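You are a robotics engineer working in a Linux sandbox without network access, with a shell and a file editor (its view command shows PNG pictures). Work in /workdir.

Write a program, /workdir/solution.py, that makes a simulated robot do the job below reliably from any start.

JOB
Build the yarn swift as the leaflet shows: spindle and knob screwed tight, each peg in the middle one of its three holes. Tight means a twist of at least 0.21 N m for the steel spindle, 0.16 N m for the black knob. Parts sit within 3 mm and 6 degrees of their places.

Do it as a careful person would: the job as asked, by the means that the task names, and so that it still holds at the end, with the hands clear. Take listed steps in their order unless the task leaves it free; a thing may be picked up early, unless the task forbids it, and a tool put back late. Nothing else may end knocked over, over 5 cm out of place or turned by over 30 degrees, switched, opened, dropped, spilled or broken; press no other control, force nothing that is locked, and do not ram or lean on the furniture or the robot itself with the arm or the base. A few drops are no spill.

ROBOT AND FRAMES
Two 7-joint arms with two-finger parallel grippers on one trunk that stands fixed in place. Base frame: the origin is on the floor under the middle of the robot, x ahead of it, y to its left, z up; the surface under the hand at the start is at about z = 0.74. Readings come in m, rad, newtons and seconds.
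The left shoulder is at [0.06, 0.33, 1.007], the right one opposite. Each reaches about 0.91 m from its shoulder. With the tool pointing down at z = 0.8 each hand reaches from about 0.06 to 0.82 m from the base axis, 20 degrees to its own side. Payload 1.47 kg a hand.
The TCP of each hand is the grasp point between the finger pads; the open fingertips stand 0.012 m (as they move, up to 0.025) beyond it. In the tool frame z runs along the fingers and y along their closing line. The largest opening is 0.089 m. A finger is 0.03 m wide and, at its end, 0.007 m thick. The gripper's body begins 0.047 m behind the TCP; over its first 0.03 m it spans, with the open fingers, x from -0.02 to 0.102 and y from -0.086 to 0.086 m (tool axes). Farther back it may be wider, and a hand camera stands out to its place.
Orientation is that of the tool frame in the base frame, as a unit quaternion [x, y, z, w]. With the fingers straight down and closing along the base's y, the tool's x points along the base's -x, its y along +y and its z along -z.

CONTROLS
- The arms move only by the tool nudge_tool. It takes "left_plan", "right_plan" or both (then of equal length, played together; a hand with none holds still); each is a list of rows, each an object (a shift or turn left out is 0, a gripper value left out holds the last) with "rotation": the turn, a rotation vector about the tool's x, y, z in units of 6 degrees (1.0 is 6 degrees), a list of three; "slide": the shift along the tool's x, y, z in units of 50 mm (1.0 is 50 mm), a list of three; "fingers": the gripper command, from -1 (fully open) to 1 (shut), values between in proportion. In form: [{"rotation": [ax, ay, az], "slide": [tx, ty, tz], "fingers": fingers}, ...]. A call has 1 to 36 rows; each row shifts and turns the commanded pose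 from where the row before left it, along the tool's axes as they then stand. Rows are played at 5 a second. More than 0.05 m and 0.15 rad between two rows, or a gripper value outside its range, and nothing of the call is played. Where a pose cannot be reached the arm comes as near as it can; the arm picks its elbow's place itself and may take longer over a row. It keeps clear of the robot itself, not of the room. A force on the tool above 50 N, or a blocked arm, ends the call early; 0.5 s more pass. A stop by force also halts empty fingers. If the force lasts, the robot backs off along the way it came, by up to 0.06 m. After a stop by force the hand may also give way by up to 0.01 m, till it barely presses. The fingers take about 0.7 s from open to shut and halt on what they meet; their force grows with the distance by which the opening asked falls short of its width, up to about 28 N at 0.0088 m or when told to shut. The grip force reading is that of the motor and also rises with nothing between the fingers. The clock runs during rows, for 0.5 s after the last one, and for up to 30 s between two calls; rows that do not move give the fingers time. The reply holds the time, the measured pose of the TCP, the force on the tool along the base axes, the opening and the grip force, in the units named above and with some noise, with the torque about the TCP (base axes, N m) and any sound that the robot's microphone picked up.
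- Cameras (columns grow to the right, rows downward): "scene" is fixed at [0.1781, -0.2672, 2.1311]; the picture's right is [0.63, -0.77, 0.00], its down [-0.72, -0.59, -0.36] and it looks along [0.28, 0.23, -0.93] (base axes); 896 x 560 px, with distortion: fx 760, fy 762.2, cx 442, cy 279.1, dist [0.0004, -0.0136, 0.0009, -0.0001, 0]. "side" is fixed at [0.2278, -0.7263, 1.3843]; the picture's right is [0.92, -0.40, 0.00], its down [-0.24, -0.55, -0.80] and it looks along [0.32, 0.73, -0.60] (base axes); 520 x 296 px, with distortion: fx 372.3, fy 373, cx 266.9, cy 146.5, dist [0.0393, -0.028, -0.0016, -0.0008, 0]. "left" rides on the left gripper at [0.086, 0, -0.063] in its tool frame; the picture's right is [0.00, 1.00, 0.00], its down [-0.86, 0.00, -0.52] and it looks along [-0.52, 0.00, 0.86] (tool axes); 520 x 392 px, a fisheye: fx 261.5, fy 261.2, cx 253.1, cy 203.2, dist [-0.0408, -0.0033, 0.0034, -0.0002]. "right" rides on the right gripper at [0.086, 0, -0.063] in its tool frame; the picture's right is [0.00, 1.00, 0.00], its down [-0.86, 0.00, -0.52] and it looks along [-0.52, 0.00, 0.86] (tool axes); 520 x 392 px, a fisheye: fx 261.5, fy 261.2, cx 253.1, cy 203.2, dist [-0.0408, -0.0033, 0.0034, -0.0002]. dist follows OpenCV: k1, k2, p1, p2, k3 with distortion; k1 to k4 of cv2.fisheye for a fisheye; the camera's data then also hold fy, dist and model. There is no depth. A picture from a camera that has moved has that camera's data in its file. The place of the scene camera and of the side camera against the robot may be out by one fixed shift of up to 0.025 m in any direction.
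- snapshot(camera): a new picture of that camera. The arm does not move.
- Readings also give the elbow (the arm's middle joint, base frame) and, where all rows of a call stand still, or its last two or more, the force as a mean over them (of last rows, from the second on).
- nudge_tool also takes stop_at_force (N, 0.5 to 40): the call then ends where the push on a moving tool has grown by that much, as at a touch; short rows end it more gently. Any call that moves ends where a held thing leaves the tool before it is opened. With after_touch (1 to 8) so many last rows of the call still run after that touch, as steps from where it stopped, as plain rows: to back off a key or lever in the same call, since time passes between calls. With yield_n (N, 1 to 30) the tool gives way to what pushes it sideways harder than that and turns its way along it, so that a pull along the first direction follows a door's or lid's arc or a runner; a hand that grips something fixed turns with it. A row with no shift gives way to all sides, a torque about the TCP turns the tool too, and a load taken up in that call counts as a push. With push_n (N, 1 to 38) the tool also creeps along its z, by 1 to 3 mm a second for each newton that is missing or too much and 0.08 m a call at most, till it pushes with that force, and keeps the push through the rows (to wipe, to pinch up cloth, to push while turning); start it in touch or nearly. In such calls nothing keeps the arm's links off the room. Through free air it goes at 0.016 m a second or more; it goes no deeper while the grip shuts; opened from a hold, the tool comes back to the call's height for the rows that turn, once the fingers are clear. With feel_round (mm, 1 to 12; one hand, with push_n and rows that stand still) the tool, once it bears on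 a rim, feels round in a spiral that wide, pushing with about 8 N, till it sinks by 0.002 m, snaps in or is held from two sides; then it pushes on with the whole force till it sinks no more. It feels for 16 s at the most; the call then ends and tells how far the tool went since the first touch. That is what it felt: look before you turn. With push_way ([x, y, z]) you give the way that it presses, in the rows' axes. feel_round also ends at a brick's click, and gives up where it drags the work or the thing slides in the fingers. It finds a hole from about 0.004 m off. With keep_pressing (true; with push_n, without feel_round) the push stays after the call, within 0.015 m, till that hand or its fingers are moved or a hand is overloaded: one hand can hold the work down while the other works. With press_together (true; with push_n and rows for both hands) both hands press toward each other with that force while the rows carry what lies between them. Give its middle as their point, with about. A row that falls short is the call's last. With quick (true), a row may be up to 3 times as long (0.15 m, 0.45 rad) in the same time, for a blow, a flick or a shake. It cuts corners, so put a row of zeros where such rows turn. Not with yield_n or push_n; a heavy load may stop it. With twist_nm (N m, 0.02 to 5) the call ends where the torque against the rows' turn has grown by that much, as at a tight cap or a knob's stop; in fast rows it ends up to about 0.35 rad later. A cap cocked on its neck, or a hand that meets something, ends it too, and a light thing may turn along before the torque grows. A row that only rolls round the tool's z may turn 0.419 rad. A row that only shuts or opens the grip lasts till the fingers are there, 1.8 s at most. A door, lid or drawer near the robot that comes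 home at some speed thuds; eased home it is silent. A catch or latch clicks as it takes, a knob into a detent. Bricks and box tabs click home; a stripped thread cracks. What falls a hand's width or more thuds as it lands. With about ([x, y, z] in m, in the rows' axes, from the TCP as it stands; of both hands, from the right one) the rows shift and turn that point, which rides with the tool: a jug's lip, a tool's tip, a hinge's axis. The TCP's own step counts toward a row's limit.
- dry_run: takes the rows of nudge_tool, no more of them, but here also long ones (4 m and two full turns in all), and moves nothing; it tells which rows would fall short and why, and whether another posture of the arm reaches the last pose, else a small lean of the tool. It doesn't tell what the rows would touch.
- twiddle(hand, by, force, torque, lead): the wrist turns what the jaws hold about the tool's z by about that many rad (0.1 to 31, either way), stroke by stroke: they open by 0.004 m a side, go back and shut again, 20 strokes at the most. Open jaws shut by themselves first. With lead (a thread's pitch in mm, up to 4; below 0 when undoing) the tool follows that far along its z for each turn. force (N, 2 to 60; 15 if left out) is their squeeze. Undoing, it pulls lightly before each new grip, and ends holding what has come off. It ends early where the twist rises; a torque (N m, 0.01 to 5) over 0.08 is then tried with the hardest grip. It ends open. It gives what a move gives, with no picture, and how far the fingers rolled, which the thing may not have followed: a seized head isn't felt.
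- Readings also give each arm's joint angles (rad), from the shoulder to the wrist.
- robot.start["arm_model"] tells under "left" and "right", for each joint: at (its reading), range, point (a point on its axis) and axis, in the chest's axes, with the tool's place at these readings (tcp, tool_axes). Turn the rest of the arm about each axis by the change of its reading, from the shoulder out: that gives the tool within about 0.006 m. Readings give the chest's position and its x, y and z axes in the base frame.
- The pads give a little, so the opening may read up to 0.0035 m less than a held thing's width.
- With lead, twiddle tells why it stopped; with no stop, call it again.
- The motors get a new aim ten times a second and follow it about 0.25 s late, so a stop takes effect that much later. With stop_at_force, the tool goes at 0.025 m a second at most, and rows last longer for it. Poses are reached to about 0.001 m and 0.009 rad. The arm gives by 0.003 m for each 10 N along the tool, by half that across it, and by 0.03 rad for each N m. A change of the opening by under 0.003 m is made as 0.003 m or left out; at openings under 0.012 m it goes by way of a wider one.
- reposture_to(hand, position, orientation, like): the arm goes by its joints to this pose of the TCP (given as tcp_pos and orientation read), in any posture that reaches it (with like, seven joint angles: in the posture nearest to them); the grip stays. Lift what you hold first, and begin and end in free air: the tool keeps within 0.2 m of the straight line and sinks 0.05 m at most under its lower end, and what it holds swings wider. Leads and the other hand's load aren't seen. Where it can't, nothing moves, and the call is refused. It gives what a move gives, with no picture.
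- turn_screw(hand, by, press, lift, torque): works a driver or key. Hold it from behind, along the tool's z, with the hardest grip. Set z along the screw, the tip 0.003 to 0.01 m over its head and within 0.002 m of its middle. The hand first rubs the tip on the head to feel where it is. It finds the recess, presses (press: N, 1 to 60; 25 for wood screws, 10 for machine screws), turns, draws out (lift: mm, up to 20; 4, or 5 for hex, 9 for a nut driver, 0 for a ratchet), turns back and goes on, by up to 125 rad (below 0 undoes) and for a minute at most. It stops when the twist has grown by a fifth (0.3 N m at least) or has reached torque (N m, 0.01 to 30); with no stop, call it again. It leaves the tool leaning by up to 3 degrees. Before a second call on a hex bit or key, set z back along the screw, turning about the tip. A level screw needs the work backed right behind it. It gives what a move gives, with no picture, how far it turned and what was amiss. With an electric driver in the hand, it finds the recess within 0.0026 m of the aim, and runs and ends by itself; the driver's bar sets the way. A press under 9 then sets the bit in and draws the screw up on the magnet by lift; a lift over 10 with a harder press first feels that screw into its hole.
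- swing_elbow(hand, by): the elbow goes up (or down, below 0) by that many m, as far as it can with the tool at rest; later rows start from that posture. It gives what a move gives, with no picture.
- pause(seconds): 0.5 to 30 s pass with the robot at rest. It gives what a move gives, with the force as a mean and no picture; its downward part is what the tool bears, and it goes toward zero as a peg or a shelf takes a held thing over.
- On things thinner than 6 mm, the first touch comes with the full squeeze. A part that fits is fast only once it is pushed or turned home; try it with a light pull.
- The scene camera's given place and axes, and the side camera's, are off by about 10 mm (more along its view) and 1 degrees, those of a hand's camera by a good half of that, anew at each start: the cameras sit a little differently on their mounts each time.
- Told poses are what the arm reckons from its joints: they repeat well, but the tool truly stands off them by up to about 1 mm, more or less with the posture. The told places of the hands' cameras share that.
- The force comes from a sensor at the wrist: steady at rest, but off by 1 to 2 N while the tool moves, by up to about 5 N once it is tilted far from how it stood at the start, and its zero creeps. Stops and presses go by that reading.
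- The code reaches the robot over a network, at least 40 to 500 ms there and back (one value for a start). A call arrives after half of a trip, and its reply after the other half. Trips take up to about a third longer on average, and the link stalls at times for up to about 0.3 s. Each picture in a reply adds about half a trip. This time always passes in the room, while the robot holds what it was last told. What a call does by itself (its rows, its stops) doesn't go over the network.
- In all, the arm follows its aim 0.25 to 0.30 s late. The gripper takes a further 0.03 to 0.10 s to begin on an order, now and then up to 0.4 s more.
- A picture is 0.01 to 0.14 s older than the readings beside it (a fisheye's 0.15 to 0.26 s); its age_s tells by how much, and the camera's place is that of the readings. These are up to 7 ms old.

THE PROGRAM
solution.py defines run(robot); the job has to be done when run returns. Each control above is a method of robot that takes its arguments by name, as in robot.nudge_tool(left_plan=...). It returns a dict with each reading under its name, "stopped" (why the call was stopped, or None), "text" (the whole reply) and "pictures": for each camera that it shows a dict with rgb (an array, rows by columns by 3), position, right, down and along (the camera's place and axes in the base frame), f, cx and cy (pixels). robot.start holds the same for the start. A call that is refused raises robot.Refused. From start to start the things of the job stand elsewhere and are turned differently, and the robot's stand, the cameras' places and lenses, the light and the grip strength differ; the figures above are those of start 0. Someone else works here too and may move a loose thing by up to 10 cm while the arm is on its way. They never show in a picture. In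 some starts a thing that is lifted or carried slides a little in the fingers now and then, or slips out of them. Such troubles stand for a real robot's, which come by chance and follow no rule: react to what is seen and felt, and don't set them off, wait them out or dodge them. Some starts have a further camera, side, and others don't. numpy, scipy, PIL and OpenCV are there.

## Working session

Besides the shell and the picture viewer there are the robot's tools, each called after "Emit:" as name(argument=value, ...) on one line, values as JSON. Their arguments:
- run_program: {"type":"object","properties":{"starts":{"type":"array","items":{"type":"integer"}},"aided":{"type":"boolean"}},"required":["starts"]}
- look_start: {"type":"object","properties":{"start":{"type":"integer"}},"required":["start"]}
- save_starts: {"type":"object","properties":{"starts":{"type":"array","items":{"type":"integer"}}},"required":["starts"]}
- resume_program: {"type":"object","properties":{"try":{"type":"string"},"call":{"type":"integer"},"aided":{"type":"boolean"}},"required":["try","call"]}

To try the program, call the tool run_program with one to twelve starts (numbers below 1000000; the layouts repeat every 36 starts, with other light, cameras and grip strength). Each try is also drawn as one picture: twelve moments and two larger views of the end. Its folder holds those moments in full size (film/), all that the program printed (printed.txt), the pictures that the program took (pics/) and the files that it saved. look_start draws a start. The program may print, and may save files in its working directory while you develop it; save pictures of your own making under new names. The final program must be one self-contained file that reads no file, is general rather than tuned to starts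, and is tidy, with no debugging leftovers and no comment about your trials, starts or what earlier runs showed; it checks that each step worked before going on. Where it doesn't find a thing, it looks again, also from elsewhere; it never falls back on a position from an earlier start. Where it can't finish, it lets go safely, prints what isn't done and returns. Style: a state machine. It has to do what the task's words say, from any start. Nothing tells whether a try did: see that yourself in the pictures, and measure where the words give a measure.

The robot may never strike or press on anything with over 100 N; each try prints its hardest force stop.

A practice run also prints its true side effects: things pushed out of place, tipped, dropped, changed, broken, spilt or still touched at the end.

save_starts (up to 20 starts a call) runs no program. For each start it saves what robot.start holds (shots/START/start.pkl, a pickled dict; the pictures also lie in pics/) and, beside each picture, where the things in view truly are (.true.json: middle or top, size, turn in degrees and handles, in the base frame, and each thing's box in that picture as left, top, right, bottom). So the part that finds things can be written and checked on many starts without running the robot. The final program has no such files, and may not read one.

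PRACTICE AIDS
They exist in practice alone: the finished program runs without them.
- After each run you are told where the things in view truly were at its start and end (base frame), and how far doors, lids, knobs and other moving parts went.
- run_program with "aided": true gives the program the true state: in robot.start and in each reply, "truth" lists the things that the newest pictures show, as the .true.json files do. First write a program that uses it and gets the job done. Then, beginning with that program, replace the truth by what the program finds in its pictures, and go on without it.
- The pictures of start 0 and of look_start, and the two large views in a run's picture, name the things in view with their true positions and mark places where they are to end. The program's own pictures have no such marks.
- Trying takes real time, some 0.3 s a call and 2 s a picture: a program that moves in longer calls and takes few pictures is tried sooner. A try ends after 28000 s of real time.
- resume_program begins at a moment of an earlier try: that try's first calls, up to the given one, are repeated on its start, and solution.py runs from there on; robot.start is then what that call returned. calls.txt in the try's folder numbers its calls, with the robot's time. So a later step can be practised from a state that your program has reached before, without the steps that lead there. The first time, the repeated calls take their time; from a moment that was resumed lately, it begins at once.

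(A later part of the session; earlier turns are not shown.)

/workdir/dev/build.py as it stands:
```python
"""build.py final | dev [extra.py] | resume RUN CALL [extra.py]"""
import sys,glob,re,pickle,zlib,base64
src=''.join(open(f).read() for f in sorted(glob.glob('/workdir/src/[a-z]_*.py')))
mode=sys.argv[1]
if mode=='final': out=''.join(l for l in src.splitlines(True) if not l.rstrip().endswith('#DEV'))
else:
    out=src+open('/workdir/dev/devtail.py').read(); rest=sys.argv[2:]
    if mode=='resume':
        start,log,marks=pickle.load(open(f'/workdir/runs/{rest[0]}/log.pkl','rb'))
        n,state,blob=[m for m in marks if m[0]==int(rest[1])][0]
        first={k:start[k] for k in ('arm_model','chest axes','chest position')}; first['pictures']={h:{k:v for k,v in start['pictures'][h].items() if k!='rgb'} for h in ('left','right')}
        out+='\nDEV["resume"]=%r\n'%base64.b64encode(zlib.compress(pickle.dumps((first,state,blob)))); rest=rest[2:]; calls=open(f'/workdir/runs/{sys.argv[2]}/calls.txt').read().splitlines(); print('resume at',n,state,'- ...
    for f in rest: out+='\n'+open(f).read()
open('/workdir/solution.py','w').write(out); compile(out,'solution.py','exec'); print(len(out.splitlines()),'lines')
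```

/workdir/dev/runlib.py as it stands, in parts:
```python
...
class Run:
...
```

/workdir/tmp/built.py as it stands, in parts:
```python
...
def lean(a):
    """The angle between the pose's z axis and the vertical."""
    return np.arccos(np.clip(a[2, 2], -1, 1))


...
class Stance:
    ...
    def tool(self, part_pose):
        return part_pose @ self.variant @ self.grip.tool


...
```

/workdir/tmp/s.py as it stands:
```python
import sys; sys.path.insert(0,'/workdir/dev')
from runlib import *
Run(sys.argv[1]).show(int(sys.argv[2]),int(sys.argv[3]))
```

View /workdir/runs/046_start121/film.png

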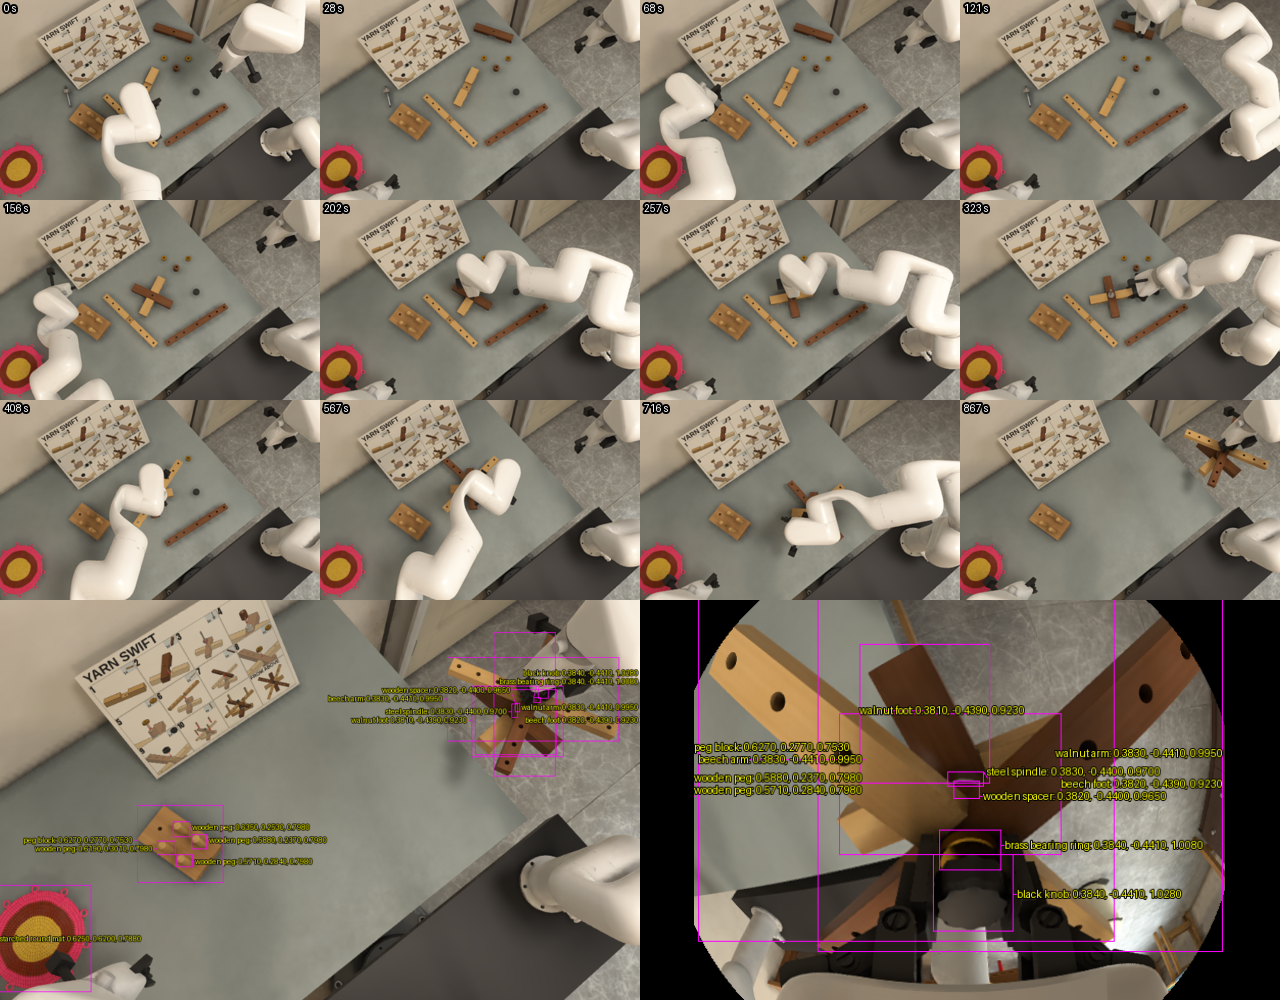

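```bash
cd /workdir; sed -n '200,226p' runs/046_start121/calls.txt | awk '{printf "%s:%s:%s ", $1,$2,substr($4,1,4)}'; echo; cat runs/046_start121/pics/307_left.json | head -c 700; echo; python3 - <<'E'
import glob,json,os
snaps=[l.split() for l in open('runs/046_start121/calls.txt') if 'snap' in l]
pics=sorted(glob.glob('runs/046_start121/pics/*.png'))
pics=[p for p in pics if not os.path.basename(p).startswith('000')]
print(len(snaps),len(pics))
for s,p in list(zip(snaps,pics))[-38:]: print(s[0],s[1],os.path.basename(p),end=' | ')
E
```

```text
200:488.1:nudg 201:489.3:nudg 202:490.7:nudg 203:495.8:nudg 204:495.8:snap 205:497.0:nudg 206:498.2:nudg 207:499.4:nudg 208:500.6:nudg 209:502.9:nudg 210:511.1:nudg 211:515.8:nudg 212:520.4:nudg 213:525.7:nudg 214:530.3:nudg 215:535.8:nudg 216:538.4:nudg 217:545.1:nudg 218:550.2:nudg 219:550.2:snap 220:554.3:nudg 221:559.5:nudg 222:559.6:snap 223:564.4:nudg 224:564.4:snap 225:566.8:nudg 226:572.9:nudg 
{"position": [0.4391, -0.1308, 0.9847], "right": [-0.9841, -0.1776, 0.0012], "down": [-0.1513, 0.8416, 0.5186], "along": [-0.0931, 0.5101, -0.8551], "f": 261.5, "cx": 253.1, "cy": 203.2, "fy": 261.2, "dist": [-0.0408, -0.0033, 0.0034, -0.0002], "model": "fisheye", "age_s": 0.19}
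79 79
197 480.5 234_right.png | 199 484.4 236_right.png | 204 495.8 241_right.png | 219 550.2 258_right.png | 222 559.6 261_left.png | 224 564.4 263_left.png | 229 581.9 269_right.png | 232 590.9 272_left.png | 234 595.7 274_left.png | 237 615.8 278_right.png | 241 627.3 282_right.png | 243 631.7 284_right.png | 246 642.9 288_left.png | 249 662.9 291_right.png | 261 697.2 304_right.png | 264 705.9 307_left.png | 267 716.3 311_right.png | 269 728.8 313_right.png | 275 743.0 319_left.png | 276 743.1 320_right.png | 283 759.5 328_right.png | 285 764.1 330_right.png | 288 771.4 333_left.png | 289 771.5 334_right.png | 296 788.0 341_right.png | 298 792.6 343_right.png | 302 800.0 348_right.png | 304 804.1 350_right.png | 308 810.6 354_right.png | 310 814.8 356_right.png | 314 821.1 360_right.png | 316 825.3 362_right.png | 320 831.7 366_right.png | 322 835.9 368_right.png | 326 842.2 373_right.png | 328 846.4 375_right.png | 332 852.7 379_right.png | 334 857.0 381_right.png | 
```

```bash
cd /workdir; python3 - <<'E'
import cv2,numpy as np
names=['241_right','258_right','261_left','263_left','269_right','272_left','278_right','291_right','304_right']
ims=[]
for n in names:
    im=cv2.imread(f'runs/046_start121/pics/{n}.png'); im=np.uint8(255*(im/255)**0.75); cv2.putText(im,n,(5,20),0,0.6,(0,255,255),2); ims.append(im)
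cv2.imwrite('tmp/a.png',np.vstack([np.hstack(ims[i:i+3]) for i in (0,3,6)]))
E
```

```text
(no output)
```

View /workdir/tmp/a.png

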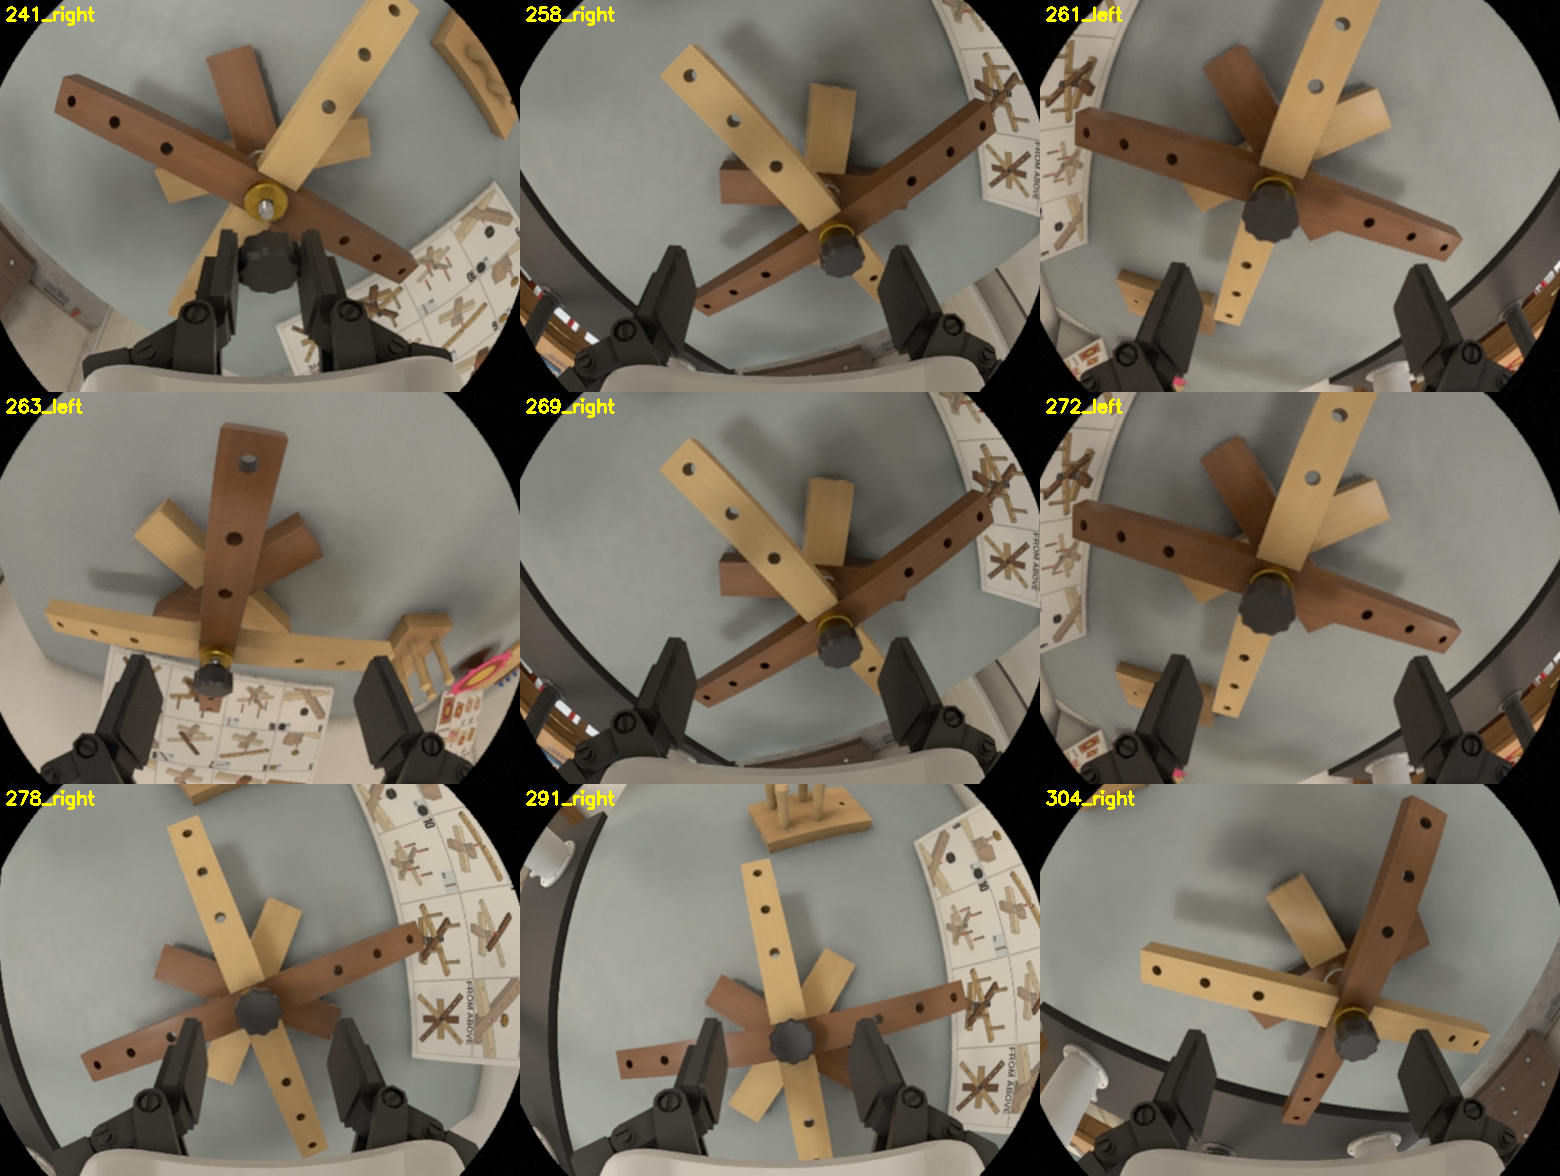

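```bash
cd /workdir; cat > solution.py <<'E'
def run(robot):
    s = robot.start
    print({k: v for k, v in s.items() if k.startswith("right_") and "joint" not in k and "elbow" not in k}, s.get("stopped"))
    r = robot.pause(seconds=1.0)
    print(r["right_gripper_width"], r["right_grip_force"], r["right_contact_force"])
    for t in robot.snapshot(camera="right")["truth"]:
        if "centre" in t and "peg" not in t["name"]:
            print(t["name"], t["centre"], t["yaw"], t["tilt"])
E
```

```text
(no output)
```

Emit:
resume_program(try="046_start121", call=215, aided=true)

```text
start 121: the program ran to its end; ended at 538 s after 2 calls; force stops 0; side effects: none; picture: runs/047_start121/film.png
truly, at the start (base frame, m): beech foot middle [0.607, -0.024, 0.753], turned -62.0 degrees; walnut foot middle [0.757, -0.303, 0.753], turned -147.0 degrees; beech arm middle [0.526, 0.129, 0.749], turned -171.0 degrees; walnut arm middle [0.327, -0.101, 0.749], turned 85.0 degrees; wooden spacer middle [0.598, -0.196, 0.753], turned -3.0 degrees; brass bearing ring middle [0.679, -0.183, 0.744], turned 134.0 degrees; brass bearing ring middle [0.606, -0.277, 0.744], turned -58.0 degrees; wooden peg middle [0.571, 0.284, 0.798], turned 109.0 degrees; wooden peg middle [0.588, 0.237, 0.798], turned 109.0 degrees; wooden peg middle [0.619, 0.301, 0.798], turned 109.0 degrees; wooden peg middle [0.635, 0.253, 0.798], turned 109.0 degrees; steel spindle middle [0.791, 0.297, 0.751], turned -152.0 degrees; black knob middle [0.448, -0.197, 0.75], turned -14.0 degrees; peg block middle [0.627, 0.277, 0.753], turned -71.0 degrees
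truly, at the end (base frame, m): beech foot middle [0.585, -0.037, 0.753], turned -123.0 degrees; walnut foot middle [0.585, -0.037, 0.753], turned 148.0 degrees; beech arm middle [0.586, -0.037, 0.825], turned 100.0 degrees; walnut arm middle [0.586, -0.037, 0.825], turned 10.0 degrees; wooden spacer middle [0.586, -0.037, 0.795], turned -21.0 degrees; brass bearing ring middle [0.585, -0.037, 0.812], turned 93.0 degrees; brass bearing ring middle [0.585, -0.037, 0.838], turned 4.0 degrees; wooden peg middle [0.571, 0.284, 0.798], turned 109.0 degrees; wooden peg middle [0.588, 0.237, 0.798], turned 109.0 degrees; wooden peg middle [0.619, 0.301, 0.798], turned 109.0 degrees; wooden peg middle [0.635, 0.253, 0.798], turned 109.0 degrees; steel spindle middle [0.585, -0.037, 0.799], turned -25.0 degrees; black knob middle [0.585, -0.037, 0.858], turned -18.0 degrees; peg block middle [0.627, 0.277, 0.753], turned -71.0 degrees; leaflet middle [0.889, 0.03, 0.873], turned -90.0 degrees; starched round mat middle [0.625, 0.62, 0.788], turned -79.0 degrees
{'right_tcp_pos': [0.5552, -0.0166, 0.88], 'right_orientation': [-0.022, 1.0, -0.001, 0.0], 'right_contact_force': [-0.6, -0.5, -0.3], 'right_mean force': [-1.4, -0.46, -0.05], 'right_moment': [0.08, -0.09, 0.0], 'right_gripper_width': 0.0, 'right_grip_force': 22.5} None
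0.0 22.8 [-0.9, -0.4, -0.1]
beech foot [0.585, -0.037, 0.753] -123.0 0
walnut foot [0.585, -0.037, 0.753] 148.0 0
beech arm [0.586, -0.037, 0.825] 100.0 0
walnut arm [0.586, -0.037, 0.825] 10.0 0
wooden spacer [0.586, -0.037, 0.795] -21.0 0
brass bearing ring [0.585, -0.037, 0.812] 93.0 0
brass bearing ring [0.585, -0.037, 0.838] 4.0 0
steel spindle [0.585, -0.037, 0.799] -25.0 0
black knob [0.585, -0.037, 0.858] -18.0 0
leaflet [0.889, 0.03, 0.873] -90.0 0
starched round mat [0.625, 0.62, 0.788] -79.0 0
```

Emit:
resume_program(try="046_start121", call=214, aided=true)

```text
start 121: the program ran to its end; ended at 532 s after 2 calls; force stops 0; side effects: sw knob is still touched; picture: runs/048_start121/film.png
truly, at the start (base frame, m): beech foot middle [0.607, -0.024, 0.753], turned -62.0 degrees; walnut foot middle [0.757, -0.303, 0.753], turned -147.0 degrees; beech arm middle [0.526, 0.129, 0.749], turned -171.0 degrees; walnut arm middle [0.327, -0.101, 0.749], turned 85.0 degrees; wooden spacer middle [0.598, -0.196, 0.753], turned -3.0 degrees; brass bearing ring middle [0.679, -0.183, 0.744], turned 134.0 degrees; brass bearing ring middle [0.606, -0.277, 0.744], turned -58.0 degrees; wooden peg middle [0.571, 0.284, 0.798], turned 109.0 degrees; wooden peg middle [0.588, 0.237, 0.798], turned 109.0 degrees; wooden peg middle [0.619, 0.301, 0.798], turned 109.0 degrees; wooden peg middle [0.635, 0.253, 0.798], turned 109.0 degrees; steel spindle middle [0.791, 0.297, 0.751], turned -152.0 degrees; black knob middle [0.448, -0.197, 0.75], turned -14.0 degrees; peg block middle [0.627, 0.277, 0.753], turned -71.0 degrees
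truly, at the end (base frame, m): beech foot middle [0.553, -0.007, 0.753], turned -134.0 degrees; walnut foot middle [0.553, -0.007, 0.753], turned 137.0 degrees; beech arm middle [0.554, -0.007, 0.825], turned 89.0 degrees; walnut arm middle [0.554, -0.007, 0.825], turned -1.0 degrees; wooden spacer middle [0.554, -0.007, 0.795], turned -32.0 degrees; brass bearing ring middle [0.553, -0.007, 0.812], turned 82.0 degrees; brass bearing ring middle [0.553, -0.007, 0.838], turned -7.0 degrees; wooden peg middle [0.571, 0.284, 0.798], turned 109.0 degrees; wooden peg middle [0.588, 0.237, 0.798], turned 109.0 degrees; wooden peg middle [0.619, 0.301, 0.798], turned 109.0 degrees; wooden peg middle [0.635, 0.253, 0.798], turned 109.0 degrees; steel spindle middle [0.553, -0.007, 0.799], turned -36.0 degrees; black knob middle [0.553, -0.007, 0.858], turned -32.0 degrees; peg block middle [0.627, 0.277, 0.753], turned -71.0 degrees; leaflet middle [0.889, 0.03, 0.873], turned -90.0 degrees; starched round mat middle [0.625, 0.62, 0.788], turned -79.0 degrees
{'right_tcp_pos': [0.5507, -0.0116, 0.8788], 'right_orientation': [-0.519, 0.855, 0.0, -0.002], 'right_contact_force': [-3.5, 0.0, 2.6], 'right_moment': [0.06, -0.25, 0.04], 'right_gripper_width': 0.03, 'right_grip_force': 27.7} None
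0.03 28.3 [-2.8, 0.5, 2.6]
beech foot [0.553, -0.007, 0.753] -134.0 0
walnut foot [0.553, -0.007, 0.753] 137.0 0
beech arm [0.554, -0.007, 0.825] 89.0 0
walnut arm [0.554, -0.007, 0.825] -1.0 0
wooden spacer [0.554, -0.007, 0.795] -32.0 0
brass bearing ring [0.553, -0.007, 0.812] 82.0 0
brass bearing ring [0.553, -0.007, 0.838] -7.0 0
steel spindle [0.553, -0.007, 0.799] -36.0 0
black knob [0.553, -0.007, 0.858] -32.0 0
leaflet [0.889, 0.03, 0.873] -90.0 0
starched round mat [0.625, 0.62, 0.788] -79.0 0
```

```bash
cd /workdir; python3 dev/build.py final; for d in runs/036_* runs/043_*; do python3 - $d <<'E'
import sys,re,numpy as np
out=[];f=False
for l in open(sys.argv[1]+'/notes.txt'):
    if 'SCREW knob' in l: f=True; out.append('|')
    elif re.match(r'\d',l): f=False
    if f and ' stroke ' in l:
        a,b=[np.array(x.split(),float) for x in re.findall(r'\[(.*?)\]',l)[:2]]
        out.append('%.1f/%.1f'%(np.hypot(*a[:2]),np.hypot(*b[:2])))
print(sys.argv[1][5:],*out)
E
done
```

```text
2567 lines
036_start73 | 0.9/1.7 0.7/0.8 0.3/0.8 0.4/2.3 0.4/1.4 0.4/1.0 0.3/1.2 0.8/1.1
036_start74 | 1.5/1.9 2.3/1.3 2.6/3.0 2.0/1.3 2.2/3.7 2.5/2.0 2.7/3.6 2.3/0.7
036_start76 | 1.0/1.5 0.8/2.1 0.8/0.8 1.8/0.7 2.4/3.1 2.3/2.0 2.1/2.1 2.2/1.0
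036_start77 | 1.1/2.8 1.1/1.5 1.2/0.7 1.7/2.0 1.8/2.0 1.9/1.2 1.0/0.7 0.3/0.8
036_start78 | 1.7/2.3 1.0/2.6 0.9/2.7 0.7/0.8 0.3/0.8 0.4/1.5 0.1/1.1 0.5/0.4
036_start80 | 0.9/1.9 1.5/2.5 1.2/0.1 1.6/2.5 1.8/1.5 2.0/0.9 1.2/2.0 1.0/1.4
036_start81 | 0.7/1.5 0.3/0.4 0.6/2.5 0.1/2.2 0.7/2.9 1.0/0.8 0.1/0.8 0.8/1.3
036_start82 | 0.8/1.6 1.7/2.0 1.8/1.8 2.8/2.5 3.1/2.1 3.5/2.7 3.6/1.7 3.8/1.1
036_start85 | 1.6/0.4 1.4/1.9 2.0/2.0 2.2/2.1 1.1/0.9 0.5/0.5 0.4/0.4 0.3/0.6
036_start86 | 0.7/1.7 0.3/1.8 0.2/1.3 0.4/2.1 0.3/1.5 0.5/2.4 0.5/2.0 0.7/1.3
036_start87 | 0.2/0.8 0.6/0.4 1.1/2.1 1.6/0.5 1.3/1.3 1.3/3.3 1.0/1.2 1.2/1.2
036_start88 | 1.1/1.0 1.6/1.9 1.3/2.1 2.6/2.5 2.6/1.8 1.5/2.2 1.7/2.5 1.6/1.2
043_start100 | 0.8/1.3 0.8/1.6 0.6/0.4 0.5/1.6 0.2/1.7 0.3/2.1 0.2/0.8 0.5/0.7
043_start89 | 0.6/0.7 1.2/0.7 0.5/0.6 0.5/1.8 0.2/0.9 0.5/0.7 0.4/2.2 0.6/0.4
043_start90 | 0.5/2.5 1.6/2.2 2.7/2.6 2.6/1.9 3.0/1.9 3.3/2.2 3.9/1.8 3.8/2.5
043_start91 | 0.3/0.6 0.4/1.0 0.6/0.6 0.4/0.4 0.7/1.8 1.4/1.1 0.7/0.9 0.4/1.3
043_start92 | 1.0/2.6 0.8/0.9 0.5/0.4 0.9/1.0 0.6/2.5 0.7/1.0 0.8/1.8 0.2/1.8
043_start93 | 1.3/3.1 3.4/1.3 4.2/3.3 4.2/2.6 3.4/2.3 1.8/1.1 0.2/1.7 0.5/1.1
043_start94 | 0.4/1.7 1.1/2.2 1.8/1.0 1.8/2.7 0.8/1.5 1.1/0.7 1.0/0.8 0.5/0.6
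043_start95 | 1.4/1.9 1.2/1.1 1.3/1.9 1.7/1.3 1.6/1.7 1.3/1.1 1.8/2.2 1.6/0.9
043_start96 | 0.8/1.4 1.4/3.3 1.4/1.1 2.5/2.4 3.1/2.4 3.4/2.9 3.5/2.2 3.5/0.5
043_start97 | 1.3/1.4 1.0/1.8 1.0/0.9 0.4/1.4 0.2/1.4 0.2/0.5 1.0/2.7 0.7/0.4
043_start98 | 0.9/2.8 1.8/1.5 1.6/2.5 1.0/1.3 1.5/2.7 1.6/2.4 1.2/2.5 0.9/1.2
043_start99 | 0.5/1.4 1.6/1.1 1.0/2.2 0.7/1.3 1.3/2.1 1.3/0.4 1.0/2.0 1.2/1.4
```

```bash
cd /workdir; cat > tmp/w.py <<'E'
import sys,glob,pickle,numpy as np,collections,re
res=collections.defaultdict(list)
for d in sorted(glob.glob('runs/036_*')+glob.glob('runs/043_*')):
    start,log,marks=pickle.load(open(d+'/log.pkl','rb'))
    notes=open(d+'/notes.txt').read().splitlines(); kind=None; st=None
    for l in notes:
        w=l.split()
        if not l.startswith(' '): st=w[2]
        elif w[1]=='sight': kind=w[2] if w[2] not in('beech','walnut') else w[2]+w[3]
        elif w[1]=='grip' and st in('FETCH','CLEAR_WAY'):
            n=int(w[0]); name,k,r=log[n-1]; h='left' if 'left_plan' in k else 'right'
            if n>=len(log) or log[n][0]!='nudge_tool' or 'fingers' in log[n][1][h+'_plan'][0] if h+'_plan' in log[n][1] else True: continue
            before=log[n-2][2][h+'_contact_force'][2]; shut=r[h+'_contact_force'][2]; after=log[n][2][h+'_contact_force'][2]
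            res[kind].append((after-before,after-shut))
    del log
for k,v in res.items():
    v=np.array(v); print(k,len(v),'vs open: mean %.2f min %.2f max %.2f'%(v[:,0].mean(),v[:,0].min(),v[:,0].max()))
E
python3 tmp/w.py
```

```text
walnutarm 48 vs open: mean -1.05 min -1.60 max 0.00
beechfoot 24 vs open: mean -1.45 min -2.10 max -1.00
walnutfoot 25 vs open: mean -1.28 min -2.00 max -0.70
spindle 26 vs open: mean -1.34 min -1.80 max -0.30
spacer 28 vs open: mean -0.24 min -0.70 max 0.40
ring 51 vs open: mean -0.62 min -4.70 max 0.00
beecharm 27 vs open: mean -1.11 min -1.60 max -0.10
knob 29 vs open: mean -0.26 min -0.80 max 0.20
block 96 vs open: mean -0.24 min -0.90 max 0.20
```

```bash
cd /workdir; n=$(grep "SCREW knob" runs/043_start93/notes.txt | head -1 | cut -d' ' -f1); python3 tmp/s.py 043_start93 $n $((n+16)) | cut -c1-150; python3 - $n <<'E'
import sys; sys.path.insert(0,'/workdir/dev')
from runlib import *
R=Run('043_start93'); n=int(sys.argv[1])
for i in range(n+1,n+9):
    name,k,r=R.log[i-1]; h='left' if 'left_plan' in k else 'right'
    print(i,np.array(r[h+'_joint angles']).round(2), 'lean %.2f'%(180-np.degrees(lean(tool(r,h)))))
print(R.log[n+2][2]['text'][-500:])
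E
```

```text
207 nudge r 12 {'stop_at_force': 3.0} t497.5 [491.4 -77.4 884.4] F [0.1, -0.4, -0.3] M [0.03, 0.0, 0.0] w30.0 stopped in row 8 (right hand): the force
208 nudge r 33 {'push_n': 3, 'twist_nm': 0.13} t504.7 [489.9 -77.  880.3] F [-2.5, -1.8, 3.3] M [0.08, 0.07, 0.03] w30.0 
209 nudge r 17 {} t509.4 [492.7 -76.7 882.8] F [0.8, -0.1, 0.3] M [-0.01, -0.07, 0.03] w28.3 
210 nudge r 13 {'push_n': 3, 'twist_nm': 0.13} t513.2 [494.4 -78.3 881.1] F [1.2, -0.4, 3.5] M [-0.02, 0.06, 0.03] w28.3 
211 nudge r 17 {} t518.4 [489.5 -76.5 881. ] F [0.2, -2.2, -0.4] M [-0.01, -0.05, 0.0] w29.7 
212 nudge r 13 {'push_n': 3, 'twist_nm': 0.13} t522.6 [487.7 -74.9 879.4] F [-3.2, -0.7, 2.8] M [0.1, 0.14, 0.03] w29.7 
213 nudge r 17 {} t527.6 [492.5 -77.7 881. ] F [-1.4, 0.9, 2.1] M [0.08, -0.1, 0.03] w30.0 
214 nudge r 13 {'push_n': 3, 'twist_nm': 0.13} t531.2 [494.4 -79.9 879.4] F [1.6, -2.0, 3.3] M [0.04, 0.09, 0.04] w30.0 
215 nudge r 17 {} t536.5 [489.4 -74.9 878.6] F [-0.5, 1.2, 0.2] M [0.08, -0.04, 0.02] w28.8 
216 nudge r 13 {'push_n': 3, 'twist_nm': 0.13} t540.1 [488.4 -75.2 877.4] F [-2.3, -0.1, 2.2] M [0.07, 0.27, 0.03] w28.8 
217 nudge r 17 {} t545.1 [492.6 -76.8 879.4] F [0.1, 2.2, 1.9] M [0.04, -0.04, -0.01] w28.3 
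218 nudge r 13 {'push_n': 3, 'twist_nm': 0.13} t549.7 [492.9 -77.9 878. ] F [0.9, -0.7, 2.1] M [0.01, 0.0, 0.02] w28.3 
219 nudge r 17 {} t554.5 [491.1 -76.9 877.2] F [0.4, -2.6, -0.3] M [0.0, -0.02, -0.02] w29.7 
220 nudge r 13 {'push_n': 3, 'twist_nm': 0.13} t558.6 [491.1 -77.3 876.1] F [-0.5, -1.6, 2.0] M [0.03, -0.05, 0.02] w29.7 
221 nudge r 17 {} t563.4 [491.2 -76.5 875.7] F [-0.4, -0.5, -0.8] M [0.07, -0.05, 0.01] w29.7 
222 nudge r 13 {'push_n': 3, 'twist_nm': 0.13} t566.3 [491.7 -77.2 874.8] F [0.1, -1.1, -0.7] M [0.07, -0.04, -0.09] w29.7 stopped in row 10 (right ha
223 nudge r 9 {} t568.9 [491.6 -76.8 934.9] F [-0.2, -0.6, -1.0] M [0.08, -0.04, 0.0] w51.5 
208 [ 0.07  0.22  0.48  2.05 -0.13  0.9   2.72] lean 0.26
209 [-0.6   0.54  1.26  2.02 -0.61  1.03 -2.19] lean 0.51
210 [ 0.16  0.22  0.38  2.05 -0.1   0.9   2.7 ] lean 0.00
211 [-0.48  0.39  1.09  2.05 -0.44  0.95 -2.31] lean 0.26
212 [ 0.25  0.21  0.3   2.06 -0.08  0.88  2.68] lean 0.00
213 [-0.39  0.34  0.98  2.04 -0.36  0.93 -2.37] lean 0.16
214 [ 0.3   0.21  0.24  2.05 -0.07  0.89  2.67] lean 0.26
215 [-0.27  0.29  0.86  2.06 -0.28  0.9  -2.42] lean 0.57
291, 1.2919]
right_tcp_pos: [0.4944, -0.0783, 0.8811]
right_orientation: [-0.497, 0.868, 0.0, 0.0]
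right_contact_force: [1.2, -0.4, 3.5]
right_moment: [-0.02, 0.06, 0.03]
right_gripper_width: 0.0283
right_grip_force: 28.1
right_joint angles: [0.161, 0.22, 0.382, 2.046, -0.105, 0.895, 2.704]
right_elbow: [0.1671, -0.293, 1.282]
right joints allow a turn about the tool's z of: [0.349, -6.283]
chest position: [-0.0001, -0.0001, 1.0071]
chest axes: [[1.0, 0.0, 0.0], [0.0, 1.0, 0.0], [0.0, 0.0, 1.0]]
```

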